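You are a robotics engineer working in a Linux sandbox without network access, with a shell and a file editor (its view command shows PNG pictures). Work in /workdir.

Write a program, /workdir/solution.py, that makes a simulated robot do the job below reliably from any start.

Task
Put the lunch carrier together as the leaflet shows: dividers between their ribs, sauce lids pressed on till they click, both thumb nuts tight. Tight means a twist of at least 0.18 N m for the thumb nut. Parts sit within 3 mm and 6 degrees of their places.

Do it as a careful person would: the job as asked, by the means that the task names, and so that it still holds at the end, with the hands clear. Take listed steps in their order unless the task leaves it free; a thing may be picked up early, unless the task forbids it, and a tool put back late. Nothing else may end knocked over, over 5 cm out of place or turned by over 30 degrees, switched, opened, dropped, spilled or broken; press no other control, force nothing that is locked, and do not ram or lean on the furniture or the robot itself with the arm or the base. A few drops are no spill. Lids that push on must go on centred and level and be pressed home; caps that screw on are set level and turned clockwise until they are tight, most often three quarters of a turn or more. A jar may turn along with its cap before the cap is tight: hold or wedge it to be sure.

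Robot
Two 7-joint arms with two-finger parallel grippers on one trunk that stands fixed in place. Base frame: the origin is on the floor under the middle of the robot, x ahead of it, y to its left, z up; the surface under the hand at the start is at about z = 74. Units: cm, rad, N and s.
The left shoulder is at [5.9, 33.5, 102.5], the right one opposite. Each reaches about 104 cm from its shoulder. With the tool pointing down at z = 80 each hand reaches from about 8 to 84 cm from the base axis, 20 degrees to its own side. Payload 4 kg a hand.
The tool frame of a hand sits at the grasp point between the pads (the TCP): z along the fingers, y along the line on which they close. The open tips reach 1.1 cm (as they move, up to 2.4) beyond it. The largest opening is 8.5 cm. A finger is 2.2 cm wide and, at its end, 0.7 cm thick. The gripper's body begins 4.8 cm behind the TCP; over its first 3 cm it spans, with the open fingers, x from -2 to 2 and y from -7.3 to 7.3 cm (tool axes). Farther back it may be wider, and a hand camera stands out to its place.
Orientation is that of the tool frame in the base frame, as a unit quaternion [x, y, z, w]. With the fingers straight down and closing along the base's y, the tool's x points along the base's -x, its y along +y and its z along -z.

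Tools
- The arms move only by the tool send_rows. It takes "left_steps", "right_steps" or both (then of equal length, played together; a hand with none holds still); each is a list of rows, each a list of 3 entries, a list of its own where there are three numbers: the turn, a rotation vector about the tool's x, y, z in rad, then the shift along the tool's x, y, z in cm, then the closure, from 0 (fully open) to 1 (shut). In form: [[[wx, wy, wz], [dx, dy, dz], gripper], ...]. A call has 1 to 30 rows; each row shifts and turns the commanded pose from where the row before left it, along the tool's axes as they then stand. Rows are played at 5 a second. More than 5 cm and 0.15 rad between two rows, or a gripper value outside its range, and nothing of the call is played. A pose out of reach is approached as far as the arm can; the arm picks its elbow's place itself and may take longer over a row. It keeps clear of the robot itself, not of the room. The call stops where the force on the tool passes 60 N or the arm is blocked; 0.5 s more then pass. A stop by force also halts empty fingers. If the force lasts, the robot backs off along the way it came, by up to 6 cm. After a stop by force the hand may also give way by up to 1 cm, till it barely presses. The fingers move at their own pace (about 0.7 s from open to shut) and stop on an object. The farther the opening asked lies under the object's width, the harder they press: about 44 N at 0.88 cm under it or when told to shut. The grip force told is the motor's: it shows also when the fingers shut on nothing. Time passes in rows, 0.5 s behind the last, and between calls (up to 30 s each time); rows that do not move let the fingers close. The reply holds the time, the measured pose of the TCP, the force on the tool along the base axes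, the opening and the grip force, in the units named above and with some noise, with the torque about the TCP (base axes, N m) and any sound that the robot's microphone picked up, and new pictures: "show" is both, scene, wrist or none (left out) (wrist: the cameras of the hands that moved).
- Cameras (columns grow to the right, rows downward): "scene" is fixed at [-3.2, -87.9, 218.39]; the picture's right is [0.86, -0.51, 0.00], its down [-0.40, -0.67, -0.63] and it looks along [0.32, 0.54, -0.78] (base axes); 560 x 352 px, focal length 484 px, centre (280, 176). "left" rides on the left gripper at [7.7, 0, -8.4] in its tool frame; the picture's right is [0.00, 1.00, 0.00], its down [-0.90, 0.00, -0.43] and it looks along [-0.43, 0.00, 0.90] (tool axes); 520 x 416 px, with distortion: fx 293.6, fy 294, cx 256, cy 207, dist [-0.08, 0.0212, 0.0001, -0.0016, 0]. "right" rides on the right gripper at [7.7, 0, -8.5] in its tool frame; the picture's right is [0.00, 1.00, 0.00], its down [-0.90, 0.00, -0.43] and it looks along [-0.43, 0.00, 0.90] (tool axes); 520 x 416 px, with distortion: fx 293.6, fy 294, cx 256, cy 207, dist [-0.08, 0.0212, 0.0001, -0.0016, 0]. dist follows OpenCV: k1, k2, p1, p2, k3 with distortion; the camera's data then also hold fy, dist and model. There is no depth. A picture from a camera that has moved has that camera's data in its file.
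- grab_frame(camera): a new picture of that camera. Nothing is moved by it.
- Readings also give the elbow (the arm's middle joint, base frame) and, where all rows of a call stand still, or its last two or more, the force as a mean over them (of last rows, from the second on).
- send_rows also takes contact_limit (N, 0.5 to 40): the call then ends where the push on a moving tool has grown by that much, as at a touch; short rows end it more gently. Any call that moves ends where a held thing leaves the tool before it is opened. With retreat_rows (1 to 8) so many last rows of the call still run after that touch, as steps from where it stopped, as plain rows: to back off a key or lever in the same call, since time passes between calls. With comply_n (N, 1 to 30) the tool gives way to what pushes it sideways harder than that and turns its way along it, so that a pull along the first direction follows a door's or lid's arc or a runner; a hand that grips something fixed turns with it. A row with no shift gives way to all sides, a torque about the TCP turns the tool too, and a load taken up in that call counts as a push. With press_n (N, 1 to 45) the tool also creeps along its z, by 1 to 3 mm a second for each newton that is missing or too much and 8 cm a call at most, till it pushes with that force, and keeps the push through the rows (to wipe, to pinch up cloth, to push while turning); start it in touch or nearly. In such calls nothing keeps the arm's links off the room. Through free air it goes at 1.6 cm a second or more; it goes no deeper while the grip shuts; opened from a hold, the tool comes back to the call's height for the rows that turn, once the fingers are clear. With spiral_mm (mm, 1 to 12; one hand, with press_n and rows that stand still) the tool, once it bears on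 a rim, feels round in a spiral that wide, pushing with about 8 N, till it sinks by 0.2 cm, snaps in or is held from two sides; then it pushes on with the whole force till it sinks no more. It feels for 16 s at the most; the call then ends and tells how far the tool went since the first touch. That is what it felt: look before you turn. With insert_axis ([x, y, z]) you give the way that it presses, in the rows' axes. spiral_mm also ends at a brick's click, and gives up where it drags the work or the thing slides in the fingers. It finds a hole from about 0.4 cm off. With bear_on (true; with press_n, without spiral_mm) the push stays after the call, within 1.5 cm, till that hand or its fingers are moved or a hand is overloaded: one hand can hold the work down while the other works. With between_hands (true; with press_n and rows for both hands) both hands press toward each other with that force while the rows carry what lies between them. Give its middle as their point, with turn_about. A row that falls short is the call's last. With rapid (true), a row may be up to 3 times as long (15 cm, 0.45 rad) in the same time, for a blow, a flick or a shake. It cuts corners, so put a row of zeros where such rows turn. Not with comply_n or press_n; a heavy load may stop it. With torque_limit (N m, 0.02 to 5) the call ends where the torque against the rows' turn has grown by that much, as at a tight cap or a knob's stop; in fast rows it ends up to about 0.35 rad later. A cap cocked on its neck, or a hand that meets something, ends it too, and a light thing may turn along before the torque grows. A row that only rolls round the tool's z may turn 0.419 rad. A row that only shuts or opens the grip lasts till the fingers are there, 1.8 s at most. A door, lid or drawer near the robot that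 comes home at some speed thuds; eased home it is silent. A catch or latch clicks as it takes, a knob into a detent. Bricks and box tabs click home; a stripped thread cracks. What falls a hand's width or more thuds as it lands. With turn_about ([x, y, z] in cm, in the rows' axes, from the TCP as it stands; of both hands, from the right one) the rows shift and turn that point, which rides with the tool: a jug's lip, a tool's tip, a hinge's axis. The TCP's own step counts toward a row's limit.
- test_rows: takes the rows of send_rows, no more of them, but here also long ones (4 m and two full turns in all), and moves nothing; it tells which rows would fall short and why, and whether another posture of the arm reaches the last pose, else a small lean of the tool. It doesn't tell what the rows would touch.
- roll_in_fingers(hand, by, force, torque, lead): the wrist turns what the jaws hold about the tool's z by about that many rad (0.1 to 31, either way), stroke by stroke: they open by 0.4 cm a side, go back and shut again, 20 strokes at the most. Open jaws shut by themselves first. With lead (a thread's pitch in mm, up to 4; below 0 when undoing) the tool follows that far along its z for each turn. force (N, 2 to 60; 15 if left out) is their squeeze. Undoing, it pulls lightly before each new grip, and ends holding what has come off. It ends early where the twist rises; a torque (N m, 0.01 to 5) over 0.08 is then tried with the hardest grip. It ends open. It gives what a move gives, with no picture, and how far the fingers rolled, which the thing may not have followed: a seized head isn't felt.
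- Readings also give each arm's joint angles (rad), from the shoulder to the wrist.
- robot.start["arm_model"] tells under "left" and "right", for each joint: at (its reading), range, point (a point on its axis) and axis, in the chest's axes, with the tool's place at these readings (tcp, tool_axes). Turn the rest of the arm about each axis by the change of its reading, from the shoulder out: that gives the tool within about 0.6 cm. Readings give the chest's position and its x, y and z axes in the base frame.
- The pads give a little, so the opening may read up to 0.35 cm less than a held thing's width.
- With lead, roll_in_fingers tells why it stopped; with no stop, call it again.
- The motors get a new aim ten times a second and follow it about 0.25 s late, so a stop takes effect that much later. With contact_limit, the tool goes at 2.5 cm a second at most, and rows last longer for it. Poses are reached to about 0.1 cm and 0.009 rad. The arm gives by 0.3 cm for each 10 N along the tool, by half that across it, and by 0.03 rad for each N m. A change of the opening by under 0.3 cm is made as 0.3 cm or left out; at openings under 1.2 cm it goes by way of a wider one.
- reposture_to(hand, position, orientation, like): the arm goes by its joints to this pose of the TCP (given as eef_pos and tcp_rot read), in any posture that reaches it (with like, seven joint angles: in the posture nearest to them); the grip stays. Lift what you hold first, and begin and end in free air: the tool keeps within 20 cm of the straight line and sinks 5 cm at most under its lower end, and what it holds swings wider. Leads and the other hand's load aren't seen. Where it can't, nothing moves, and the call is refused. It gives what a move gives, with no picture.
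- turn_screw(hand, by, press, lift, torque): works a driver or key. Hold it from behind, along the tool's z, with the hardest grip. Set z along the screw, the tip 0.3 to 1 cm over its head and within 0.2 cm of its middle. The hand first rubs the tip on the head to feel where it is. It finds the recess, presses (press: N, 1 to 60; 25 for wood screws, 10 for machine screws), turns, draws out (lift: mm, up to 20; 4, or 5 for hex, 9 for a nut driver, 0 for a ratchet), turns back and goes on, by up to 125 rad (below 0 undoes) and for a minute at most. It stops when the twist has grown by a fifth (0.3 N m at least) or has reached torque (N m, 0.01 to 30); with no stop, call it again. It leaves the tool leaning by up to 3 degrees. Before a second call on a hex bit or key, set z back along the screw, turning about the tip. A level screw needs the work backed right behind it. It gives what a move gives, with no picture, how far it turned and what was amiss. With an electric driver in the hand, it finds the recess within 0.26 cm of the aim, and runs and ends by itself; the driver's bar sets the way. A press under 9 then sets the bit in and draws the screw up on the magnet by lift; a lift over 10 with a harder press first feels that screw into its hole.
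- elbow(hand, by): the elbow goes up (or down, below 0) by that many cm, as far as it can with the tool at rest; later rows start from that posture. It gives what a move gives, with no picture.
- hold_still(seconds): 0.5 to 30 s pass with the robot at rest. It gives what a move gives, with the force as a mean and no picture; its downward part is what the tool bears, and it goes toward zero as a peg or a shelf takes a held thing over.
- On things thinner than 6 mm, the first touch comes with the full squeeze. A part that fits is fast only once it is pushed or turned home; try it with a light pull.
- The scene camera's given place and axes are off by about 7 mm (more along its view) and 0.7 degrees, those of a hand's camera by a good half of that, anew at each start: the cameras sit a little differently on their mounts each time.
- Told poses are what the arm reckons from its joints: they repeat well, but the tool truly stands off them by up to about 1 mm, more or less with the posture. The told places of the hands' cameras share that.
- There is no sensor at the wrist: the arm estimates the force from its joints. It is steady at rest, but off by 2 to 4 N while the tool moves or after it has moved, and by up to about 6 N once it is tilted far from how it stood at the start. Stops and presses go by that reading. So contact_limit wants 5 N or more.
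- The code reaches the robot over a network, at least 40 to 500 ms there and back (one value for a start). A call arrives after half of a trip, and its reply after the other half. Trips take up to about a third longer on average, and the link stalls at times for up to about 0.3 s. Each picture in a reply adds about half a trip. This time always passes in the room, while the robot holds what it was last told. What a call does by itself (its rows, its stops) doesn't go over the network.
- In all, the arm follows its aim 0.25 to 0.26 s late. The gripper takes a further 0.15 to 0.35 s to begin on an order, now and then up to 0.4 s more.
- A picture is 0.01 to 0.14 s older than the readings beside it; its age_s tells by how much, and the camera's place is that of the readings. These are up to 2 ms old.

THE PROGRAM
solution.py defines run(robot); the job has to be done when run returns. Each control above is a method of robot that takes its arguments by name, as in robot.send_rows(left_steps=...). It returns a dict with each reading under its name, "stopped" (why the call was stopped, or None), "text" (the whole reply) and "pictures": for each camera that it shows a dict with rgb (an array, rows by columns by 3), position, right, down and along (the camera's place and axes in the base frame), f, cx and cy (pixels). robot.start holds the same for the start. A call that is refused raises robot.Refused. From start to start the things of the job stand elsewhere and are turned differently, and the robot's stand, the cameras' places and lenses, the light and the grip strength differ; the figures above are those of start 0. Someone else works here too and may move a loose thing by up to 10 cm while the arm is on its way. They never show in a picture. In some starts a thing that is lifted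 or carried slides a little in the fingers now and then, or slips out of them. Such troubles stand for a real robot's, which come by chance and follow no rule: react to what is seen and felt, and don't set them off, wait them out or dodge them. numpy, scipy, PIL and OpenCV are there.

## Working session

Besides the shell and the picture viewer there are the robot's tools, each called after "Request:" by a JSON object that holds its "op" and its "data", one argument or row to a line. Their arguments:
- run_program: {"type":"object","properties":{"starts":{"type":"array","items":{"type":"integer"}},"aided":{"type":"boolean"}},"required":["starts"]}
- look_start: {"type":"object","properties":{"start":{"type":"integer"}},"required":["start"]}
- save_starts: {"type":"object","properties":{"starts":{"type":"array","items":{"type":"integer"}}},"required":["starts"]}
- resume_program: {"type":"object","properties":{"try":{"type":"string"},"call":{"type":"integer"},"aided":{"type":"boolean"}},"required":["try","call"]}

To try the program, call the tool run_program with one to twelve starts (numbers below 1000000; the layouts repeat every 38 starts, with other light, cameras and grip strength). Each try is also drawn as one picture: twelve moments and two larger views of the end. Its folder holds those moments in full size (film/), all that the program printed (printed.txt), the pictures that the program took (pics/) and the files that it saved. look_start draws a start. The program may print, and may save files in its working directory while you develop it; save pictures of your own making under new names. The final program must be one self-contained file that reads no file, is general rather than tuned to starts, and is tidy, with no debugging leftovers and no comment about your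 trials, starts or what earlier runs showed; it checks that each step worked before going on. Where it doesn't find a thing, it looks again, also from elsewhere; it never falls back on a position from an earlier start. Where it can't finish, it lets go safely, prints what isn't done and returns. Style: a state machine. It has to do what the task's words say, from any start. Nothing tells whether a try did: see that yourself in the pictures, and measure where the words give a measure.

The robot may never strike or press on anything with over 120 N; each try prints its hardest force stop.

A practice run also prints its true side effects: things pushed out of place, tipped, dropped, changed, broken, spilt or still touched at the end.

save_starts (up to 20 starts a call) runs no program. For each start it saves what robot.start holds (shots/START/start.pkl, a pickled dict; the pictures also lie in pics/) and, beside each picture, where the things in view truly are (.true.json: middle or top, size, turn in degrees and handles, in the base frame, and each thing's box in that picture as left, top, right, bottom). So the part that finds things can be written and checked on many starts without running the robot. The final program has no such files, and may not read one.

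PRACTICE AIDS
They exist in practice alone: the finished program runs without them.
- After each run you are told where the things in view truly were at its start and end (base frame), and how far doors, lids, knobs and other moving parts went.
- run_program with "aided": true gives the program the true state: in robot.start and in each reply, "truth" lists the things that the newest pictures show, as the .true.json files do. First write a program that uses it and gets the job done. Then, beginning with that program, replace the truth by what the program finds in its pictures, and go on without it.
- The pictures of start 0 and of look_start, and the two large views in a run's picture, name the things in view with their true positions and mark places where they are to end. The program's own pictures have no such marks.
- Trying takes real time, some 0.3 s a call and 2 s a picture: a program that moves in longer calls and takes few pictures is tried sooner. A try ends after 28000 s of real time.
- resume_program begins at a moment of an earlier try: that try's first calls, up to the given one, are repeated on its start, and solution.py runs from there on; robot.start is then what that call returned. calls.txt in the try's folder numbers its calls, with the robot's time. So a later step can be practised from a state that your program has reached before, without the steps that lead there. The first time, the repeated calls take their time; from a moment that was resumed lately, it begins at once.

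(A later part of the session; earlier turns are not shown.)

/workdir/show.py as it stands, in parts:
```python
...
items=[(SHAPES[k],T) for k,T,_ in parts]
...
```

```bash
cd /workdir && cat dbg.py geo.py show.py dev.py tab.py montage.py solution.py; ls runs runs/008* shots/0 shots/0/*; python -c "
import pickle
g=pickle.load(open('geo.pkl','rb'))
print(type(g));
for x in g: print(x if not isinstance(x,dict) else {k:(round(v,3) if isinstance(v,float) else '..') for k,v in x.items()})"
```

```text
import pickle,numpy as np,cv2
import lib
from lib import *
from montage import montage
np.set_printoptions(precision=3,suppress=True,linewidth=200)
KIND={'lunch carrier frame':'frame','enamel pot':'pot','steel pot lid':'lid','pot divider':'divider','sauce cup':'cup','sauce lid':'cap','handle bar':'bar','thumb nut':'nut'}
def kind_of(n):
    for k,v in KIND.items():
        if n.endswith(k): return v
def true_parts(T):
    return [(kind_of(t['name']),level(t['centre'][0],t['centre'][1],t['foot_top_z'][0],t['yaw']*DEG),t['name']) for t in T if kind_of(t['name'])]
def draw(view,items,scale=3,crop=None,others=(),match=True,pad=25):
    im=cv2.resize(view.picture['rgb'][:,:,::-1],None,fx=scale,fy=scale,interpolation=cv2.INTER_CUBIC); px=[]
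    for shape,T in items:
        e=Edges(view,shape,T,3,[o for o in others if o[1] is not T])
        if not len(e.pixel): continue
        off,w=e.match(1.5); px.append(e.pixel)
        for p,o,ww in zip(e.pixel,off,w):
            c=(0,255,0) if ww>0.3 and abs(o)<0.8 else (0,0,255)
            cv2.circle(im,tuple((((p+.5)*scale-.5)*16).astype(int)),20,c,-1,cv2.LINE_AA,4)
    if crop and px:
        px=np.vstack(px); lo=np.maximum(px.min(0)-pad,0).astype(int)*scale; hi=(px.max(0)+pad).astype(int)*scale
        im=im[lo[1]:hi[1],lo[0]:hi[0]]; k=crop/max(im.shape[:2]); im=cv2.resize(im,None,fx=k,fy=k,interpolation=cv2.INTER_AREA)
    return im
from dbg import *
from tab import truth
import sys,time
V=pickle.load(open('d0.pkl','rb'))
cams={h:Camera() for h in HANDS}
views=[View(cams[v['hand']],v,v['tcp'],v['gap']) for v in V]
parts=[list(p) for p in true_parts(truth(0))]
keys=[k for k in G if k not in ('rib_z','rib_in','rib_out','rib_x','ring_x','ring_r','ring_z')]
def solve(width,geo,lens,ids):
    nP=len(parts); n=6*nP+2*10+len(keys)+3
    H=np.zeros((n,n)); g=np.zeros(n); res=[]
    alt={}
    if geo:
        for k in keys:
            G[k]+=0.01; alt[k]=make_shapes(); G[k]-=0.01
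    S=make_shapes(); SHAPES.update(S)
    for vi in ids:
        v=views[vi]; hi=HANDS.index(V[vi]['hand'])
        for pi,(kind,T,name) in enumerate(parts):
            if kind=='frame' and (vi>28 or hi==1): continue
            if apart(T,v.place)>30: continue
            e=Edges(v,S[kind],T,2.5*width+1,[(S[k],t) for k,t,_ in parts if t is not T and apart(t,T)<22])
            if len(e.pixel)<8: continue
            off,w=e.match(width); w=w/(1+(off/(0.6*width))**2)**2
            J=np.zeros((len(off),n)); J[:,6*pi:6*pi+6]=e.motion(T[:3,3])
            m=e.motion(v.place[:3,3]); R=v.tool[:3,:3]; o=6*nP+10*hi
            J[:,o:o+3]=-m[:,:3]@R; J[:,o+3:o+6]=-m[:,3:]@R
            d=e.pixel-(256,207); J[:,o+6]=(d*e.normal).sum(1); J[:,o+7:o+9]=e.normal; J[:,o+9]=J[:,o+6]*(d**2).sum(1)/293.6**2
            if geo:
                p0=outline(S[kind],T,v.place[:3,3])[0][e.index]
                for j,k in enumerate(keys):
                    a=alt[k][kind]
                    if np.array_equal(a.point,S[kind].point) and np.array_equal(a.beside,S[kind].beside): continue
                    J[:,6*nP+20+j]=(((outline(a,T,v.place[:3,3])[0][e.index]-p0)@T[:3,:3].T)*e.slope).sum(1)/0.01
            H+=J.T@(J*w[:,None]); g+=J.T@(w*off); res.append((vi,kind,np.sqrt((w*off**2).sum()/max(w.sum(),1e-6)),w.sum(),len(w)))
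    pri=np.zeros(n)
    for pi in range(nP): pri[6*pi:6*pi+6]=[1,1,1e9,1e9,1e9,1e9 if parts[pi][0] in('lid','cup','cap','nut') else 1]
    for hi in range(2): pri[6*nP+10*hi:6*nP+10*hi+10]=[1,1,1,1,1,1]+([1,.01,.01,1] if lens else [1e12]*4)
    pri[6*nP+20:]=10 if geo else 1e12
    for k in ('lid_z','cup_z','cap_z','nut_z','div_z'):
        pass
    x=np.linalg.solve(H+np.diag(pri),g)
    for pi,p in enumerate(parts): p[1]=moved(p[1],x[6*pi:6*pi+3],x[6*pi+3:6*pi+6])
    for hi,h in enumerate(HANDS):
        o=6*nP+10*hi; cams[h].mount=moved(cams[h].mount,x[o:o+3],x[o+3:o+6]); cams[h].lens+=x[o+6:o+10]
    if geo:
        for j,k in enumerate(keys): G[k]+=x[6*nP+20+j]
    return res
def report(res):
    print('rms',np.mean([r[2] for r in res]),'inl',sum(r[3] for r in res)/sum(r[4] for r in res))
    for h in HANDS: print(h,cams[h].mount[:3,3]-MOUNT[:3,3],np.degrees(rotvec(cams[h].mount@inv(MOUNT))),cams[h].lens)
ids=range(len(views))
for w,geo,lens in [(8,0,0)]*6+[(5,0,0)]*6+[(3,0,0)]*6+[(2,1,0)]*6+[(1.3,1,0)]*6+[(1.01,1,0)]*3+[(1,1,0)]+[(1.01,1,1)]*6+[(1,1,1)]:
    res=solve(w,geo,lens,ids)
    if w==1: report(res)
print({k:round(float(G[k]),3) for k in keys})
for (k,T,n),(_,T0,_) in zip(parts,true_parts(truth(0))): print(n,(T-T0)[:3,3],round((yaw_of(T)-yaw_of(T0))/DEG,2))
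pickle.dump((G,parts,{h:(c.mount,c.lens) for h,c in cams.items()}),open('geo.pkl','wb'))
from dbg import *
import sys
g,parts,cal=pickle.load(open('geo.pkl','rb')); G.update(g); SHAPES.update(make_shapes())
V=pickle.load(open('d0.pkl','rb'))
cams={h:Camera() for h in HANDS}
for h in HANDS: cams[h].mount,cams[h].lens=cal[h]
views=[View(cams[v['hand']],v,v['tcp'],v['gap']) for v in V]
items=[(SHAPES[k],T) for k,T,_ in parts]
if __name__=='__main__':
  def one(vi,name): return draw(views[vi],[it for it,p in zip(items,parts) if name in p[2]],4,640,items)
  montage([one(13,'white'),one(16,'white'),one(25,'sauce'),one(28,'frame'),one(43,'bar'),one(49,'nut'),one(47,'pot lid'),one(48,'divider'),one(24,'sauce')],'v/m.png',3)
import numpy as np, math
from scipy.spatial.transform import Rotation as Ro
DOWN=np.array([[-1,0,0],[0,1,0],[0,0,-1.]])
def Rz(a): return Ro.from_rotvec([0,0,a]).as_matrix()
def Ry(a): return Ro.from_rotvec([0,a,0]).as_matrix()
def Rx(a): return Ro.from_rotvec([a,0,0]).as_matrix()
def down(yaw_deg=0,pitch_deg=0,roll_deg=0):
    return Rz(math.radians(yaw_deg))@Ry(-math.radians(pitch_deg))@Rx(math.radians(roll_deg))@DOWN
class Bot:
    def __init__(s,robot):
        s.r=robot; s.last=robot.start; s.grip={h:float(np.clip(1-robot.start[h+'_finger_gap']/8.5,0,1)) for h in ('left','right')}
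    def pose(s,h):
        return np.array(s.last[h+'_eef_pos']),Ro.from_quat(s.last[h+'_tcp_rot']).as_matrix()
    def rows(s,h,p,R,g=None,step=4.0,astep=0.14,p0=None,R0=None):
        if p0 is None: p0,R0=s.pose(h)
        g=s.grip[h] if g is None else g
        p=np.array(p,float); w=Ro.from_matrix(R0.T@R).as_rotvec()
        n=max(1,int(math.ceil(max(np.linalg.norm(p-p0)/step,np.linalg.norm(w)/astep))))
        out=[];Rc=R0
        for i in range(n):
            out.append([(w/n).tolist(),(Rc.T@(p-p0)/n).tolist(),g]); Rc=Rc@Ro.from_rotvec(w/n).as_matrix()
        return out
    def send(s,h,rows,show=None,**k):
        for i in range(0,len(rows),30):
            kw=dict(k); 
            if show and i+30>=len(rows): kw['show']=show
            s.last=s.r.send_rows(**{h+'_steps':rows[i:i+30]},**kw)
            if s.last['stopped']: break
        s.grip[h]=rows[-1][2]
        return s.last
    def go(s,h,p,R=None,g=None,show=None,step=4.0,astep=0.14,still=1,**k):
        if R is None: R=s.pose(h)[1]
        rows=s.rows(h,p,R,g,step,astep)
        rows+=[[[0,0,0],[0,0,0],rows[-1][2]]]*still
        r=s.send(h,rows,show,**k)
        q,Q=s.pose(h)
        print(f'go {h} {np.round(p,2)} err {np.round(q-p,2)} ang {np.degrees(Ro.from_matrix(Q@R.T).as_rotvec()).round(2)} F {r[h+"_wrist_force"]} gap {r[h+"_finger_gap"]} gf {r[h+"_grasp_force"]} t {r["time_s"]} stop {r["stopped"]}')
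        return r
    def look(s,h,target,dist,yaw=0,pitch=0,g=None):
        R=down(yaw,pitch)
        al=R@np.array([-0.43,0,0.903]); c=np.array(target)-al*dist
        return s.go(h,c-R@np.array([7.7,0,-8.4]),R,g,show='wrist')
import pickle
SH={'left':np.array([5.9,33.5,102.5]),'right':np.array([5.9,-33.5,102.5])}
def reach(h,p,R): return np.linalg.norm(np.array(p)-31*R[:,2]-SH[h])
class Log:
    def __init__(s): s.v=[]
    def add(s,h,r,tag=''):
        p=r['pictures'][h]
        s.v.append(dict(p,hand=h,tcp=np.array(r[h+'_eef_pos']),quat=r[h+'_tcp_rot'],gap=r[h+'_finger_gap'],tag=tag,truth=r.get('truth'),q=r[h+'_joint angles']))
    def save(s,n='views.pkl'): pickle.dump(s.v,open(n,'wb'))
import json,pickle,numpy as np
ab={'lunch carrier frame':'F','blue enamel pot':'B','white enamel pot':'W','red enamel pot':'R','steel pot lid':'L','pot divider':'D','yellow sauce cup':'yc','orange sauce cup':'oc','yellow sauce lid':'yl','orange sauce lid':'ol','handle bar':'H','thumb nut':'N'}
def truth(i):
    T={}
    for c in ['scene','left','right']:
        for t in json.load(open(f'shots/{i}/pics/000_{c}.true.json'))['things']:
            T[(t['name'],tuple(t['centre']))]=t
    return [T[k] for k in sorted(T)]
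if __name__=='__main__':
  for i in range(38):
    T=truth(i)
    print(i,len(T),' '.join(f"{ab.get(t['name'],t['name'])}({t['centre'][0]:.0f},{t['centre'][1]:.0f},{t['yaw']:.0f})" for t in T), set(t['foot_top_z'][0] for t in T))
  S={}
  for i in range(38):
    for t in truth(i): S.setdefault(t['name'],set()).add(tuple(t['size']))
  print(S)
import sys,cv2,numpy as np
def montage(files,out,cols,scale=1,labels=None):
    ims=[cv2.imread(f) if isinstance(f,str) else f for f in files]
    ims=[cv2.resize(i,None,fx=scale,fy=scale,interpolation=cv2.INTER_CUBIC if scale>1 else cv2.INTER_AREA) if scale!=1 else i.copy() for i in ims]
    h=max(i.shape[0] for i in ims);w=max(i.shape[1] for i in ims)
    rows=(len(ims)+cols-1)//cols
    M=np.zeros((rows*h,cols*w,3),np.uint8)
    for k,i in enumerate(ims):
        if labels: cv2.putText(i,str(labels[k]),(4,16),0,0.55,(0,255,255),2)
        M[k//cols*h:k//cols*h+i.shape[0],k%cols*w:k%cols*w+i.shape[1]]=i
    cv2.imwrite(out,M)
if __name__=='__main__':
    montage(sys.argv[4:],sys.argv[1],int(sys.argv[2]),float(sys.argv[3]),[f.split('/')[-1][:-4] for f in sys.argv[4:]])
import sys; sys.path.insert(0,'/workdir')
from dev import *
import time
def run(robot):
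    t0=time.time()
    b=Bot(robot)
    h='right'
    b.go(h,[52,-5,100],down(-100))
    def rd(tag,r): 
        b.last=r; p,R=b.pose(h); print(tag,(p-[52,-5,100]).round(2),np.degrees(Ro.from_matrix(R@down(-100).T).as_rotvec()).round(2),r[h+'_wrist_force'],r[h+'_ft_torque'],r[h+'_finger_gap'],r['time_s'])
    R=down(-100)
    def st(d,n=0,g=0): return robot.send_rows(right_steps=[[[0,0,0],(R.T@np.array(d,float)).tolist(),g]]+[[[0,0,0],[0,0,0],g]]*n)
    for i in range(3): rd('zero',st([0,0,0]))
    for i in range(5): rd('+x.05',st([.05,0,0]))
    for i in range(5): rd('-x.05',st([-.05,0,0]))
    for i in range(4): rd('+y.05',st([0,.05,0]))
    for i in range(4): rd('-y.05',st([0,-.05,0]))
    for i in range(5): rd('-z1',st([0,0,-1]))
    for i in range(2): rd('+z2.5',st([0,0,2.5]))
    for g in (.2,.4,.6,.8,.9,1,.85,.5): rd(f'g{g}',st([0,0,0],0,g))
    print(robot.test_rows(right_steps=[[[0,0,0],[0,0,40],0]]))
    print(time.time()-t0)
shots/0/start.pkl

runs:
002_start1
004_start0
005_start0
006_start0
007_start0
008_start38
008_start39
008_start40

runs/008_start38:
calls.txt
film
film.png
pics
printed.txt
solution.py

runs/008_start39:
calls.txt
film
film.png
pics
printed.txt
solution.py

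runs/008_start40:
calls.txt
film
film.png
pics
printed.txt
solution.py

shots/0:
pics
start.pkl

shots/0/pics:
000_left.json
000_left.png
000_left.true.json
000_right.json
000_right.png
000_right.true.json
000_scene.json
000_scene.png
000_scene.true.json
<class 'tuple'>
{'rod_x': np.float64(6.601), 'rim_r': np.float64(5.175), 'rim_z': np.float64(5.311), 'rim_t': np.float64(0.145), 'wall_r': np.float64(5.301), 'ear_z': np.float64(4.875), 'ear_r': np.float64(1.05), 'ear_hole': np.float64(0.474), 'neck': np.float64(0.784), 'rib_z': 3.3, 'rib_in': 0.2, 'rib_out': 0.45, 'rib_x': 4.15, 'ring_x': 2.4, 'ring_r': 2.22, 'ring_z': 0.55, 'lid_r': np.float64(5.411), 'lid_in': np.float64(4.688), 'lid_z': np.float64(1.626), 'lid_floor': np.float64(0.294), 'knob_r': np.float64(0.976), 'knob_z': np.float64(1.436), 'bar_z': np.float64(0.371), 'bar_hole': np.float64(0.487), 'bar_l': np.float64(7.795), 'bar_w': np.float64(1.186), 'grip_r': np.float64(0.761), 'grip_z': np.float64(4.009), 'grip_l': np.float64(2.05), 'leg_x': np.float64(2.797), 'leg_r': np.float64(0.289), 'disc_r': np.float64(5.613), 'disc_z': np.float64(0.31), 'tab_x': np.float64(7.785), 'tab_w': np.float64(1.02), 'rod_r': np.float64(0.363), 'tip_r': np.float64(0.375), 'tip_l': np.float64(1.2), 'rod_z': np.float64(19.593), 'cup_r': np.float64(1.982), 'cup_in': np.float64(1.682), 'cup_z': np.float64(2.488), 'cap_r': np.float64(2.094), 'cap_z': np.float64(1.054), 'cap_low': np.float64(0.465), 'nut_r': np.float64(1.257), 'nut_z': np.float64(1.573), 'nut_hole': np.float64(0.412), 'div_l': np.float64(4.868), 'div_t': np.float64(0.141), 'div_z': np.float64(3.386)}
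[['pot', array([[ 7.06066413e-01,  7.08145621e-01, -1.98199232e-05,
         7.10299520e+01],
       [-7.08145621e-01,  7.06066412e-01, -4.15622313e-05,
         2.94601618e+01],
       [-1.54379300e-05,  4.33810874e-05,  9.99999999e-01,
         7.47999968e+01],
       [ 0.00000000e+00,  0.00000000e+00,  0.00000000e+00,
         1.00000000e+00]]), 'blue enamel pot'], ['bar', array([[ 4.68283232e-04,  9.99999890e-01, -7.30613354e-07,
         4.85674078e+01],
       [-9.99999890e-01,  4.68283259e-04,  3.84847731e-05,
        -1.26192946e+01],
       [ 3.84851110e-05,  7.12591499e-07,  9.99999999e-01,
         7.48000168e+01],
       [ 0.00000000e+00,  0.00000000e+00,  0.00000000e+00,
         1.00000000e+00]]), 'handle bar'], ['frame', array([[ 9.97748406e-01,  6.70676814e-02, -2.11252886e-04,
         6.17524312e+01],
       [-6.70676992e-02,  9.97748424e-01, -7.79828700e-05,
         8.85929053e+00],
       [ 2.05547104e-04,  9.19755293e-05,  9.99999975e-01,
         7.40000039e+01],
       [ 0.00000000e+00,  0.00000000e+00,  0.00000000e+00,
         1.00000000e+00]]), 'lunch carrier frame'], ['cup', array([[ 1.17487678e-09,  1.00000000e+00,  4.54640236e-06,
         5.82224537e+01],
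       [-1.00000000e+00,  1.19966489e-09, -5.45224791e-06,
         2.57581789e+01],
       [-5.45224791e-06, -4.54640235e-06,  1.00000000e+00,
         7.48000084e+01],
       [ 0.00000000e+00,  0.00000000e+00,  0.00000000e+00,
         1.00000000e+00]]), 'orange sauce cup'], ['cap', array([[-1.00000000e+00,  1.15612044e-09,  1.01554414e-05,
         5.07347090e+01],
       [-1.07872127e-09, -1.00000000e+00,  7.62144882e-06,
         3.29931988e+01],
       [ 1.01554414e-05,  7.62144881e-06,  1.00000000e+00,
         7.47999729e+01],
       [ 0.00000000e+00,  0.00000000e+00,  0.00000000e+00,
         1.00000000e+00]]), 'orange sauce lid'], ['divider', array([[ 1.06601890e-03,  9.99999432e-01, -6.76739751e-06,
         5.63840426e+01],
       [-9.99999432e-01,  1.06601891e-03,  9.41253425e-07,
        -2.56302701e+01],
       [ 9.48467064e-07,  6.76639027e-06,  1.00000000e+00,
         7.47999973e+01],
       [ 0.00000000e+00,  0.00000000e+00,  0.00000000e+00,
         1.00000000e+00]]), 'pot divider'], ['divider', array([[ 7.78768223e-04,  9.99999697e-01, -2.14524299e-05,
         6.18856407e+01],
       [-9.99999697e-01,  7.78768179e-04, -2.06549119e-06,
        -2.56228721e+01],
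       [-2.04878410e-06,  2.14540320e-05,  1.00000000e+00,
         7.47999912e+01],
       [ 0.00000000e+00,  0.00000000e+00,  0.00000000e+00,
         1.00000000e+00]]), 'pot divider'], ['pot', array([[ 7.05898589e-01,  7.08312912e-01,  1.48599854e-05,
         7.10303912e+01],
       [-7.08312912e-01,  7.05898589e-01,  2.33447670e-05,
         4.41665238e+01],
       [ 6.04575719e-06, -2.70045576e-05,  1.00000000e+00,
         7.48000078e+01],
       [ 0.00000000e+00,  0.00000000e+00,  0.00000000e+00,
         1.00000000e+00]]), 'red enamel pot'], ['lid', array([[ 4.67020983e-09,  9.99999999e-01, -5.04378678e-05,
         5.85680787e+01],
       [-1.00000000e+00,  3.92409248e-09, -1.47928013e-05,
        -1.11183009e+01],
       [-1.47928011e-05,  5.04378678e-05,  9.99999999e-01,
         7.48000157e+01],
       [ 0.00000000e+00,  0.00000000e+00,  0.00000000e+00,
         1.00000000e+00]]), 'steel pot lid'], ['lid', array([[-3.14763701e-09,  9.99999999e-01, -5.12387085e-05,
         7.23828920e+01],
       [-1.00000000e+00, -2.86125864e-09,  5.58910200e-06,
        -2.56187657e+01],
       [ 5.58910184e-06,  5.12387086e-05,  9.99999999e-01,
         7.47999969e+01],
       [ 0.00000000e+00,  0.00000000e+00,  0.00000000e+00,
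         1.00000000e+00]]), 'steel pot lid'], ['lid', array([[-3.03767154e-09,  9.99999999e-01, -5.45954637e-05,
         7.23754280e+01],
       [-1.00000000e+00, -3.71099401e-09, -1.23329380e-05,
        -1.11061938e+01],
       [-1.23329381e-05,  5.45954637e-05,  9.99999998e-01,
         7.47999964e+01],
       [ 0.00000000e+00,  0.00000000e+00,  0.00000000e+00,
         1.00000000e+00]]), 'steel pot lid'], ['nut', array([[-1.00000000e+00,  8.80350753e-10,  5.02314425e-06,
         4.93815837e+01],
       [-8.60874250e-10, -1.00000000e+00,  3.87735308e-06,
        -3.09485790e+01],
       [ 5.02314425e-06,  3.87735308e-06,  1.00000000e+00,
         7.48000015e+01],
       [ 0.00000000e+00,  0.00000000e+00,  0.00000000e+00,
         1.00000000e+00]]), 'thumb nut'], ['nut', array([[ 3.09016994e-01, -9.51056517e-01,  8.83404211e-06,
         5.12754377e+01],
       [ 9.51056517e-01,  3.09016994e-01,  4.63758598e-06,
        -2.41413105e+01],
       [-7.14047550e-06,  6.96858044e-06,  1.00000000e+00,
         7.48000032e+01],
       [ 0.00000000e+00,  0.00000000e+00,  0.00000000e+00,
         1.00000000e+00]]), 'thumb nut'], ['pot', array([[-4.95076874e-01, -8.68849173e-01, -6.20363751e-05,
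         4.92411598e+01],
       [ 8.68849171e-01, -4.95076877e-01,  6.08942906e-05,
         4.70784934e+01],
       [-8.36207289e-05, -2.37528981e-05,  9.99999996e-01,
         7.48000177e+01],
       [ 0.00000000e+00,  0.00000000e+00,  0.00000000e+00,
         1.00000000e+00]]), 'white enamel pot'], ['cup', array([[ 4.39520685e-11,  1.00000000e+00,  7.17537300e-06,
         5.82286714e+01],
       [-1.00000000e+00,  4.63912558e-11, -3.39938748e-07,
         3.29655085e+01],
       [-3.39938748e-07, -7.17537300e-06,  1.00000000e+00,
         7.47999794e+01],
       [ 0.00000000e+00,  0.00000000e+00,  0.00000000e+00,
         1.00000000e+00]]), 'yellow sauce cup'], ['cap', array([[-1.00000000e+00,  8.26431081e-10, -3.88910129e-07,
         5.07301624e+01],
       [-8.27709273e-10, -1.00000000e+00,  3.28659830e-06,
         2.57930221e+01],
       [-3.88910126e-07,  3.28659830e-06,  1.00000000e+00,
         7.47999804e+01],
       [ 0.00000000e+00,  0.00000000e+00,  0.00000000e+00,
         1.00000000e+00]]), 'yellow sauce lid']]
{'left': '..', 'right': '..'}
```

View /workdir/start0/pics/000_scene.png

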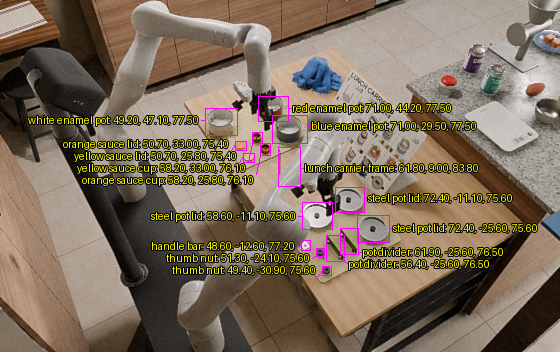

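View /workdir/start0/pics/000_left.png

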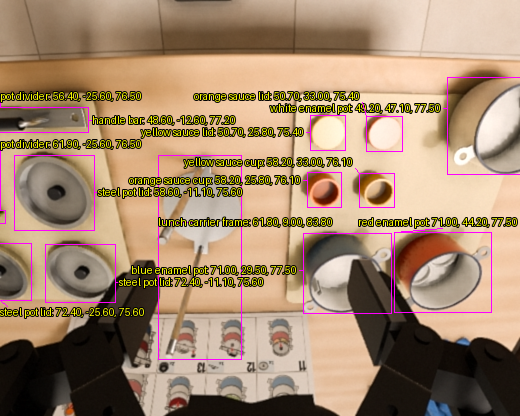

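View /workdir/start0/pics/000_right.png

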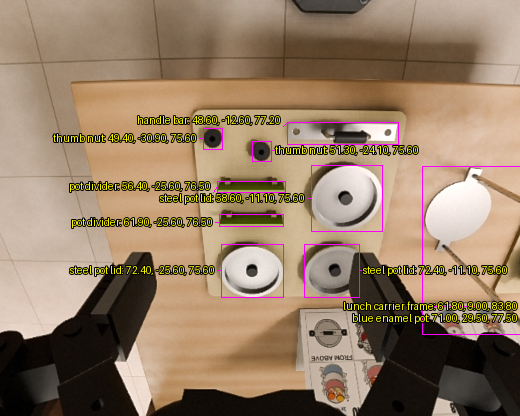

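```bash
cd /workdir && head -45 runs/008_start38/printed.txt; head -8 runs/008_start38/calls.txt; cat shots/0/pics/000_left.true.json | head -c 900; python - <<'E'
import pickle
s=pickle.load(open('shots/0/start.pkl','rb'))
print(s.keys())
print(s['arm_model'])
print({k:(v if k!='rgb' else v.shape) for k,v in s['pictures']['left'].items()})
E
```

```text
go right [ 52  -5 100] err [ 0.01  0.05 -0.08] ang [0.18 0.15 0.02] F [-1.0, -2.4, 0.7] gap 8.53 gf 0.1 t 3.4 stop None
zero [ 0.01  0.04 -0.06] [0.34 0.13 0.1 ] [-1.1, -2.4, 0.9] [0.2, -0.23, 0.07] 8.53 4.3
zero [ 0.01  0.04 -0.07] [0.34 0.13 0.1 ] [-1.0, -2.5, 0.9] [0.22, -0.2, 0.07] 8.53 5.1
zero [ 0.01  0.04 -0.07] [0.34 0.13 0.1 ] [-1.1, -2.5, 1.0] [0.24, -0.24, 0.07] 8.53 6.0
+x.05 [ 0.01  0.04 -0.07] [0.34 0.13 0.1 ] [-1.1, -2.6, 0.9] [0.24, -0.22, 0.08] 8.53 6.8
+x.05 [ 0.09  0.   -0.07] [0.34 0.13 0.1 ] [-1.2, -2.9, 0.7] [0.33, -0.14, -0.07] 8.53 7.7
+x.05 [ 0.08  0.01 -0.07] [0.34 0.13 0.1 ] [-1.2, -2.9, 0.8] [0.34, -0.13, -0.06] 8.53 8.6
+x.05 [ 0.25  0.08 -0.07] [0.34 0.13 0.1 ] [-0.2, -0.4, 1.2] [-0.01, -0.12, -0.15] 8.53 9.4
+x.05 [ 0.25  0.07 -0.06] [0.34 0.13 0.1 ] [-0.1, -0.4, 1.4] [-0.01, -0.1, -0.13] 8.53 10.3
-x.05 [ 0.25  0.07 -0.06] [0.34 0.13 0.1 ] [-0.3, -0.6, 1.5] [0.03, -0.14, -0.13] 8.53 11.1
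-x.05 [ 0.12  0.1  -0.04] [0.34 0.13 0.1 ] [-1.5, -0.9, 1.2] [0.05, -0.18, 0.05] 8.53 12.0
-x.05 [ 0.13  0.1  -0.04] [0.34 0.13 0.1 ] [-1.6, -0.9, 1.2] [0.05, -0.23, 0.04] 8.53 12.9
-x.05 [ 0.03  0.   -0.06] [0.34 0.13 0.1 ] [-0.9, -0.4, 1.9] [0.01, -0.16, -0.05] 8.53 13.7
-x.05 [ 0.    0.03 -0.04] [0.34 0.13 0.1 ] [-0.5, -1.4, 1.3] [0.08, -0.2, -0.09] 8.53 14.6
+y.05 [ 0.    0.03 -0.06] [0.34 0.13 0.1 ] [-0.7, -1.3, 1.4] [0.06, -0.23, -0.07] 8.53 15.4
+y.05 [ 0.04  0.12 -0.06] [0.34 0.13 0.1 ] [-1.3, -1.1, 0.6] [-0.07, -0.17, -0.07] 8.53 16.3
+y.05 [-0.06  0.18 -0.07] [0.34 0.13 0.1 ] [-1.3, -1.2, -0.4] [-0.12, -0.26, -0.07] 8.53 17.2
+y.05 [-0.01  0.25 -0.06] [0.34 0.13 0.1 ] [-0.4, -1.4, -0.9] [0.01, -0.11, -0.02] 8.53 18.0
-y.05 [ 0.    0.24 -0.05] [0.34 0.13 0.1 ] [-0.4, -1.2, -1.0] [-0.02, -0.08, -0.03] 8.53 18.9
-y.05 [-0.07  0.13 -0.05] [0.34 0.13 0.1 ] [-1.0, -0.3, -0.3] [-0.04, -0.14, -0.03] 8.53 19.8
-y.05 [ 0.04  0.1  -0.07] [0.34 0.13 0.1 ] [-0.1, 0.1, 0.0] [-0.15, 0.0, -0.28] 8.53 20.6
-y.05 [ 0.01 -0.01 -0.06] [0.34 0.13 0.1 ] [-1.0, -0.4, -0.6] [0.05, -0.08, -0.01] 8.53 21.5
-z1 [ 0.    0.04 -1.07] [0.18 0.15 0.1 ] [-0.7, -2.4, 0.8] [0.24, -0.03, -0.04] 8.53 22.4
-z1 [ 0.03  0.07 -2.04] [0.34 0.13 0.1 ] [-1.3, -2.3, 0.9] [0.2, -0.13, 0.02] 8.53 23.2
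-z1 [-0.03  0.09 -3.08] [0.34 0.13 0.1 ] [-1.8, -0.6, 1.2] [0.06, -0.16, -0.02] 8.53 24.1
-z1 [-0.04  0.07 -4.07] [0.34 0.13 0.1 ] [0.0, -0.5, 1.3] [-0.08, -0.04, 0.0] 8.53 25.0
-z1 [-0.05  0.08 -5.07] [0.18 0.15 0.1 ] [0.1, 1.1, 1.3] [-0.23, 0.16, 0.03] 8.53 25.8
+z2.5 [-0.08  0.06 -2.57] [0.01 0.16 0.18] [-1.1, -0.8, -0.4] [0.03, -0.19, -0.07] 8.53 26.7
+z2.5 [-0.03  0.   -0.05] [-0.07  0.09  0.1 ] [-1.4, 0.5, 1.0] [-0.39, 0.0, -0.18] 8.53 27.5
g0.2 [-0.02  0.01 -0.04] [-0.07  0.09  0.1 ] [-1.4, 0.6, 1.4] [-0.4, 0.0, -0.16] 6.8 28.8
g0.4 [-0.02  0.01 -0.04] [-0.07  0.09  0.1 ] [-1.5, 0.6, 1.2] [-0.4, -0.02, -0.17] 5.11 30.1
g0.6 [-0.02  0.01 -0.04] [-0.07  0.09  0.1 ] [-1.5, 0.6, 1.1] [-0.4, -0.03, -0.18] 3.38 31.3
g0.8 [-0.02  0.01 -0.04] [-0.07  0.09  0.1 ] [-1.4, 0.7, 1.4] [-0.44, -0.02, -0.19] 1.73 32.6
g0.9 [-0.02  0.01 -0.04] [-0.07  0.09  0.1 ] [-1.3, 0.7, 1.3] [-0.42, 0.0, -0.16] 0.83 33.8
g1 [-0.02  0.01 -0.04] [-0.07  0.09  0.1 ] [-1.5, 0.8, 1.4] [-0.42, -0.03, -0.16] 0.0 35.1
g0.85 [-0.02  0.01 -0.04] [-0.07  0.09  0.1 ] [-1.5, 0.6, 1.4] [-0.42, -0.02, -0.16] 1.3 36.3
g0.5 [-0.02  0.01 -0.04] [-0.07  0.09  0.1 ] [-1.5, 0.4, 1.2] [-0.36, -0.05, -0.17] 4.28 37.8
{'stopped': None, 'text': 'every row is in reach', 'every row is in reach': '', 'pictures': {}}
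44.96041798591614
1 3.4 s send_rows
2 4.3 s send_rows
3 5.1 s send_rows
4 6.0 s send_rows
5 6.8 s send_rows
6 7.7 s send_rows
7 8.6 s send_rows
8 9.4 s send_rows
{"time_s": 0.0, "things": [{"name": "lunch carrier frame", "centre": [61.8, 9.0, 83.8], "size": [15.6, 11.2, 19.6], "yaw": -6.0, "tilt": 0, "foot_top_z": [74.0, 93.6], "box": [158, 155, 241, 359]}, {"name": "blue enamel pot", "centre": [71.0, 29.5, 77.5], "size": [15.3, 10.7, 5.5], "yaw": -45.0, "tilt": 0, "foot_top_z": [74.8, 80.3], "box": [303, 233, 391, 313]}, {"name": "steel pot lid", "centre": [72.4, -11.1, 75.6], "size": [10.8, 10.8, 1.6], "yaw": -90.0, "tilt": 0, "foot_top_z": [74.8, 76.4], "box": [45, 244, 115, 302]}, {"name": "pot divider", "centre": [61.9, -25.6, 76.5], "size": [9.8, 0.3, 3.4], "yaw": -90.0, "tilt": 0, "foot_top_z": [74.8, 78.2], "box": [-17, 210, 5, 223]}, {"name": "white enamel pot", "centre": [49.2, 47.1, 77.5], "size": [15.3, 10.7, 5.5], "yaw": 120.0, "tilt": 0, "foot_top_z": [74.8, 80.3], "box": [447, 77, 526, 174]}, {"name": "steel pot lid", "centre": [72dict_keys(['stopped', 'text', 'time_s', 'left_eef_pos', 'left_tcp_rot', 'left_wrist_force', 'left_ft_torque', 'left_finger_gap', 'left_grasp_force', 'left_joint angles', 'left_elbow', 'right_eef_pos', 'right_tcp_rot', 'right_wrist_force', 'right_ft_torque', 'right_finger_gap', 'right_grasp_force', 'right_joint angles', 'right_elbow', 'chest position', 'chest axes', 'pictures', 'arm_model'])
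{'left': {'at': [-0.13683, 0.5681, -0.84299, 1.32052, 0.41766, 1.43222, 2.46004], 'range': [[-3.05433, 3.05433], [-2.19911, 2.19911], [-3.05433, 3.05433], [0.03491, 2.53073], [-3.05433, 3.05433], [-2.04204, 2.04204], [-3.05433, 3.05433]], 'point': [[6.0, 33.0, -12.84], [5.93, 33.53, 0.0], [17.05, 35.71, 17.73], [27.92, 36.78, 35.72], [43.61, 23.29, 33.11], [51.74, 16.66, 31.64], [51.73, 16.65, 14.9]], 'axis': [[0.0, 0.0, -1.0], [-0.1364, 0.9907, 0.0], [0.5329, 0.0734, 0.843], [0.5328, 0.7448, -0.4017], [0.7689, -0.6244, -0.1379], [0.6304, 0.7763, 0.0], [0.0001, -0.0001, -1.0]], 'slides': [False, False, False, False, False, False, False], 'tcp': [51.74, 16.64, 0.69], 'tool_axes': [[-1.0, 0.0005, -0.0001], [0.0005, 1.0, -0.0001], [0.0001, -0.0001, -1.0]]}, 'right': {'at': [-0.5215, 0.52308, -1.19433, 1.39138, 0.48433, 1.54392, 2.50559], 'range': [[-3.05433, 3.05433], [-2.19911, 2.19911], [-3.05433, 3.05433], [0.03491, 2.53073], [-3.05433, 3.05433], [-2.04204, 2.04204], [-3.05433, 3.05433]], 'point': [[6.0, -33.0, -12.84], [5.73, -33.47, 0.0], [14.53, -39.25, 18.23], [23.31, -44.03, 36.75], [39.76, -31.22, 36.5], [48.27, -24.92, 36.22], [48.28, -24.91, 19.48]], 'axis': [[0.0, 0.0, 1.0], [0.4982, 0.867, 0.0], [-0.4331, 0.2489, -0.8663], [-0.5153, 0.7202, 0.4645], [-0.8049, -0.5928, 0.0261], [-0.593, 0.8052, -0.001], [-0.0013, 0.0003, 1.0]], 'slides': [False, False, False, False, False, False, False], 'tcp': [48.3, -24.92, 5.27], 'tool_axes': [[-1.0, 0.0012, -0.0013], [0.0012, 1.0, -0.0003], [0.0013, -0.0003, -1.0]]}}
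{'position': array([ 44.02,  16.66, 111.55]), 'right': array([-3.e-04,  1.e+00,  6.e-04]), 'down': array([0.9028, 0.    , 0.43  ]), 'along': array([ 4.300e-01,  6.000e-04, -9.028e-01]), 'f': 293.6, 'cx': 256.0, 'cy': 207.0, 'fy': 294.0, 'dist': array([-0.08  ,  0.0212,  0.0001, -0.0016,  0.    ]), 'model': 'radial', 'age_s': 0.029, 'rgb': (416, 520, 3)}
```

```bash
cd /workdir && python tab.py | cut -c1-260 | head -38
```

```text
0 16 B(71,30,-45) H(49,-13,-90) F(62,9,-6) oc(58,26,-90) ol(51,33,180) D(56,-26,-90) D(62,-26,-90) R(71,44,-45) L(59,-11,-90) L(72,-26,-90) L(72,-11,-90) N(49,-31,-180) N(51,-24,72) W(49,47,120) yc(58,33,-90) yl(51,26,180) {74.8, 74.0}
1 16 B(71,35,-52) H(49,-7,-93) F(68,14,11) oc(57,33,-97) ol(51,41,173) D(56,-20,-93) D(62,-20,-93) R(78,50,170) L(59,-6,-93) L(70,-21,-116) L(73,-6,-93) N(49,-25,177) N(49,-19,177) W(50,55,44) yc(58,40,-97) yl(50,34,173) {74.8, 74.0}
2 16 B(74,31,-168) H(52,-8,-89) F(69,15,170) oc(51,8,80) ol(50,38,-180) D(60,-21,-89) D(65,-21,-89) R(70,49,-45) L(62,-6,-89) L(75,-6,-89) L(76,-21,-89) N(53,-21,-179) N(53,-26,-179) W(49,55,-161) yc(57,38,-90) yl(50,31,-180) {74.8, 74.0}
3 16 B(80,27,171) H(55,-11,-96) F(67,11,-92) oc(57,16,66) ol(56,33,180) D(61,-25,-96) D(67,-26,-96) R(80,45,-151) L(65,-11,-96) L(77,-27,-96) L(78,-12,-96) N(54,-30,174) N(54,-24,174) W(59,44,-45) yc(63,33,-90) yl(56,26,180) {74.8, 74.0}
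4 16 B(76,24,-45) H(52,-19,100) F(69,3,-87) oc(58,10,-126) ol(56,28,180) D(62,-30,-90) D(67,-30,-90) R(76,39,-45) L(64,-16,-90) L(78,-30,-90) L(78,-16,-90) N(56,-30,-11) N(58,-37,127) W(58,49,-67) yc(63,28,-90) yl(56,21,180) {73.6, 74.8, 74.0}
5 16 B(71,30,-46) H(50,-12,-92) F(65,10,-81) oc(51,9,-112) ol(50,34,179) D(57,-25,-92) D(63,-25,-92) R(71,45,-46) L(60,-11,-92) L(74,-11,-92) L(75,-25,84) N(49,-29,7) N(50,-24,178) W(52,52,-86) yc(58,34,-91) yl(50,27,179) {74.8, 74.0}
6 16 B(70,40,-44) H(49,-2,-90) F(65,20,-86) oc(51,16,41) ol(50,43,-179) D(57,-15,-90) D(62,-15,-90) R(70,55,-44) L(59,-0,-90) L(73,-15,-90) L(73,-0,-90) N(49,-22,-34) N(50,-14,180) W(49,63,-68) yc(57,44,-89) yl(50,36,-179) {73.5, 74.8, 74.0}
7 16 B(76,35,-44) H(56,-9,-92) F(71,16,-172) oc(58,12,-35) ol(56,38,-179) D(64,-22,-92) D(69,-22,-92) R(76,50,-44) L(66,-8,-92) L(80,-22,-92) L(80,-8,-92) N(57,-27,178) N(57,-21,178) W(56,52,78) yc(63,38,-89) yl(56,31,-179) {74.8, 74.0}
8 16 B(71,30,-45) H(46,-13,-90) F(70,10,162) oc(52,14,-18) ol(51,33,180) D(57,-25,-90) D(62,-25,-90) R(71,44,-45) L(58,-12,152) L(73,-25,-90) L(73,-10,-90) N(50,-26,-168) N(50,-32,63) W(53,54,101) yc(45,40,8) yl(51,26,180) {73.9, 73.6, 74.8, 74.0}
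9 16 B(71,20,-47) H(49,-22,-90) F(66,-2,-92) oc(52,5,-144) ol(51,24,178) D(57,-35,-90) D(62,-35,-90) R(71,35,-47) L(59,-20,-90) L(73,-35,-90) L(73,-20,-90) N(51,-42,79) N(51,-33,44) W(51,45,-89) yc(51,33,87) yl(50,17,178) {73.7, 74.8, 74.0}
10 16 B(71,30,-45) H(49,-12,-90) F(70,9,-127) oc(58,26,-90) ol(51,33,180) D(57,-25,-90) D(62,-25,-90) R(71,44,-45) L(59,-10,-90) L(73,-25,-90) L(73,-10,-90) N(50,-32,-134) N(52,-25,139) W(52,48,70) yc(58,33,-90) yl(51,26,180) {74.8, 74.0}
11 16 B(71,30,-45) H(64,-36,2) F(69,10,155) oc(52,12,-138) ol(51,33,180) D(57,-25,-90) D(62,-25,-90) R(71,44,-45) L(59,-10,-90) L(73,-25,-90) L(73,-10,-90) N(50,-30,180) N(50,-24,180) W(49,47,86) yc(58,33,-90) yl(51,26,180) {74.8, 74.0}
12 16 B(70,30,-43) H(49,-13,-92) F(66,5,-10) oc(52,13,33) ol(50,33,-178) D(56,-26,-92) D(62,-27,-92) R(70,45,-43) L(59,-12,-92) L(72,-27,-92) L(73,-12,-92) N(49,-32,178) N(49,-26,178) W(53,44,-43) yc(57,33,-88) yl(50,26,-178) {74.8, 74.0}
13 16 B(75,25,-48) H(54,-17,-90) F(75,3,-100) oc(62,22,-93) ol(55,31,-112) D(62,-30,-90) D(67,-30,-90) R(76,39,-48) L(64,-16,-90) L(78,-16,-90) L(79,-32,148) N(55,-30,180) N(56,-36,-91) W(56,46,-92) yc(63,29,-93) yl(55,22,177) {74.8, 74.0}
14 16 B(72,30,-48) H(49,-13,-91) F(70,6,18) oc(59,27,-93) ol(52,35,177) D(57,-26,-91) D(62,-26,-91) R(72,45,-48) L(60,-12,-91) L(73,-26,-91) L(73,-12,-91) N(50,-31,179) N(50,-26,179) W(53,48,59) yc(57,33,-91) yl(50,26,-148) {74.8, 74.0}
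15 16 B(70,30,-47) H(57,-37,-167) F(69,10,180) oc(57,26,-92) ol(50,34,178) D(57,-25,-90) D(62,-25,-90) R(70,44,-47) L(59,-10,-90) L(73,-25,-90) L(73,-10,-90) N(50,-30,180) N(51,-25,126) W(50,46,5) yc(57,34,-92) yl(50,27,178) {74.8, 74.0}
16 16 B(71,30,-45) H(49,-12,-90) F(69,7,-17) oc(51,8,74) ol(51,33,180) D(57,-25,-90) D(62,-25,-90) R(71,44,-45) L(59,-10,-90) L(73,-25,-90) L(73,-10,-90) N(50,-30,180) N(50,-24,180) W(54,44,-45) yc(58,33,-90) yl(51,26,180) {74.8, 74.0}
17 16 B(70,31,-177) H(50,-7,-95) F(71,15,-25) oc(58,32,-94) ol(51,40,176) D(56,-20,-95) D(62,-21,-95) R(72,50,-49) L(60,-6,-95) L(72,-21,-104) L(74,-7,-95) N(49,-25,175) N(50,-18,-105) W(50,57,-40) yc(58,39,-94) yl(48,34,-58) {74.8, 74.0}
18 16 B(71,30,-45) H(49,-14,-91) F(69,9,-24) oc(51,20,82) ol(51,33,180) D(57,-27,-91) D(62,-27,-91) R(71,44,-45) L(59,-12,-91) L(73,-13,-11) L(73,-27,-91) N(50,-30,28) N(51,-24,-145) W(54,44,-45) yc(58,33,-90) yl(51,26,180) {73.9, 74.8, 74.0}
19 16 B(71,28,-11) H(49,-11,-109) F(71,9,10) oc(53,12,130) ol(50,34,-177) D(58,-26,-91) D(64,-26,-91) R(76,46,-177) L(60,-13,-85) L(74,-26,-91) L(74,-11,-91) N(51,-31,179) N(51,-24,-89) W(48,49,8) yc(58,35,-87) yl(50,27,-177) {74.8, 74.0}
20 16 B(70,30,-46) H(62,-36,-2) F(71,9,-58) oc(52,5,35) ol(50,34,179) D(57,-25,-90) D(62,-25,-90) R(70,45,-46) L(59,-10,-90) L(73,-10,-90) L(73,-23,101) N(50,-30,180) N(50,-24,180) W(50,50,-124) yc(57,37,-4) yl(50,26,179) {74.8, 74.0}
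21 16 B(71,30,-45) H(50,-14,-87) F(64,8,-44) oc(58,26,-90) ol(51,33,180) D(58,-27,-87) D(64,-26,-87) R(71,44,-45) L(60,-12,-87) L(74,-11,-87) L(74,-26,-87) N(51,-31,36) N(51,-26,-177) W(54,44,-45) yc(58,33,-90) yl(50,25,-76) {74.8, 74.0}
22 16 B(70,19,-9) H(49,-17,-94) F(70,4,-2) oc(56,19,118) ol(50,27,178) D(56,-31,-94) D(61,-31,-94) R(77,38,-84) L(59,-16,-94) L(72,-32,-94) L(72,-17,-94) N(48,-36,176) N(49,-30,176) W(52,49,-75) yc(57,27,-92) yl(48,20,-46) {73.6, 74.8, 74.0}
23 16 B(70,25,-48) H(51,-19,-86) F(72,4,-125) oc(52,5,-173) ol(51,28,169) D(60,-31,-86) D(65,-31,-86) R(71,40,-48) L(61,-17,-86) L(75,-16,-86) L(76,-30,-86) N(53,-32,-176) N(53,-37,-176) W(48,45,101) yc(58,29,-93) yl(50,22,177) {74.8, 74.0}
24 16 B(71,30,-45) H(52,-12,-92) F(68,9,-101) oc(52,9,-32) ol(51,33,180) D(60,-26,-92) D(65,-26,-92) R(71,44,-45) L(62,-11,-92) L(76,-26,-92) L(76,-12,-92) N(52,-31,178) N(53,-25,178) W(52,43,5) yc(58,33,-90) yl(51,26,180) {74.8, 74.0}
25 16 B(76,20,-45) H(52,-22,85) F(75,-1,-14) oc(58,4,38) ol(56,23,180) D(62,-35,-90) D(67,-35,-90) R(76,34,-45) L(64,-20,-90) L(78,-35,-90) L(78,-20,-90) N(55,-40,180) N(55,-34,180) W(55,40,-121) yc(63,23,-90) yl(56,16,180) {74.8, 74.0}
26 16 B(71,26,179) H(48,-13,-93) F(61,8,-156) oc(56,24,-91) ol(49,32,179) D(56,-26,-93) D(61,-26,-93) R(79,44,-15) L(58,-12,-93) L(72,-27,151) L(72,-13,-93) N(48,-31,177) N(48,-25,177) W(53,43,-46) yc(56,32,-91) yl(48,24,3) {73.6, 74.8, 74.0}
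27 16 B(70,20,-47) H(50,-24,-90) F(64,-0,3) oc(56,16,-141) ol(50,24,178) D(58,-37,-90) D(63,-37,-90) R(71,34,-47) L(60,-22,-90) L(74,-37,-90) L(74,-22,-90) N(51,-42,180) N(51,-36,180) W(50,42,90) yc(58,24,-92) yl(50,17,178) {74.8, 74.0}
28 16 B(71,30,-45) H(49,-12,-90) F(61,9,45) oc(58,26,-90) ol(51,33,180) D(57,-25,-90) D(62,-25,-90) R(71,44,-45) L(58,-12,-11) L(73,-25,-90) L(73,-10,-90) N(50,-24,180) N(52,-32,-2) W(53,48,-78) yc(58,33,-90) yl(51,26,180) {74.8, 74.0}
29 16 B(76,34,-45) H(58,-9,-89) F(71,14,-111) oc(57,9,74) ol(56,38,180) D(66,-22,-89) D(71,-22,-89) R(76,49,-45) L(68,-7,-89) L(81,-7,-89) L(82,-21,-89) N(59,-27,-179) N(60,-21,-32) W(58,51,-108) yc(63,38,-90) yl(56,31,180) {74.8, 74.0}
30 16 B(71,30,-45) H(49,-12,-90) F(62,8,-81) oc(51,12,147) ol(51,34,180) D(57,-25,-90) D(62,-25,-90) R(71,45,-45) L(59,-10,-90) L(73,-25,-90) L(74,-10,-144) N(50,-30,180) N(50,-24,180) W(53,52,-84) yc(54,40,-62) yl(51,26,180) {74.8, 74.0}
31 16 B(71,24,-45) H(50,-19,-85) F(62,2,-10) oc(58,21,-90) ol(51,28,180) D(59,-32,-85) D(64,-31,-85) R(71,39,-45) L(60,-17,-85) L(75,-30,-85) L(75,-14,-125) N(52,-32,-175) N(52,-37,-175) W(48,45,-59) yc(58,28,-90) yl(51,21,180) {74.8, 74.0}
32 16 B(71,30,-45) H(50,-12,-92) F(67,8,29) oc(58,26,-90) ol(51,33,180) D(57,-26,-92) D(63,-26,-92) R(71,44,-45) L(60,-11,-92) L(73,-26,-92) L(75,-10,-29) N(50,-31,178) N(50,-25,178) W(54,48,84) yc(58,33,-90) yl(51,26,180) {74.8, 74.0}
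33 16 B(71,20,-45) H(49,-23,-91) F(71,-1,154) oc(53,-7,-102) ol(51,23,180) D(57,-36,-91) D(62,-36,-91) R(71,34,-45) L(59,-21,-91) L(72,-37,-165) L(73,-22,-91) N(48,-41,37) N(50,-35,179) W(49,38,93) yc(58,23,-90) yl(50,15,-103) {74.8, 74.0}
34 16 B(76,30,-45) H(68,-37,6) F(74,9,-124) oc(56,6,-124) ol(56,33,180) D(62,-25,-90) D(67,-25,-90) R(76,44,-45) L(62,-11,-105) L(78,-25,-90) L(78,-10,-90) N(55,-30,180) N(55,-24,180) W(56,53,-142) yc(62,38,5) yl(56,26,180) {73.5, 74.8, 74.0}
35 16 B(75,40,-45) H(57,-3,-91) F(70,20,-86) oc(60,34,118) ol(55,44,-180) D(64,-16,-91) D(70,-17,-91) R(75,55,-45) L(67,-2,-91) L(79,-16,-179) L(81,-2,-91) N(57,-14,-102) N(58,-21,130) W(52,62,-115) yc(62,44,-90) yl(54,36,-18) {74.8, 74.0}
36 16 B(70,25,-45) H(47,-17,-108) F(66,2,-82) oc(52,3,-76) ol(50,28,180) D(56,-31,-90) D(62,-31,-90) R(70,39,-45) L(59,-17,-90) L(72,-31,-90) L(72,-17,-90) N(50,-31,-180) N(50,-36,-180) W(49,43,-148) yc(56,29,-97) yl(50,21,180) {74.8, 74.0}
37 16 B(70,35,-47) H(50,-7,-91) F(62,16,-175) oc(57,32,-92) ol(50,40,178) D(57,-21,-91) D(63,-21,-91) R(70,50,-47) L(60,-6,-91) L(73,-20,-19) L(74,-6,-91) N(50,-26,179) N(50,-20,179) W(50,58,58) yc(57,39,-92) yl(49,32,178) {74.8, 74.0}
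```

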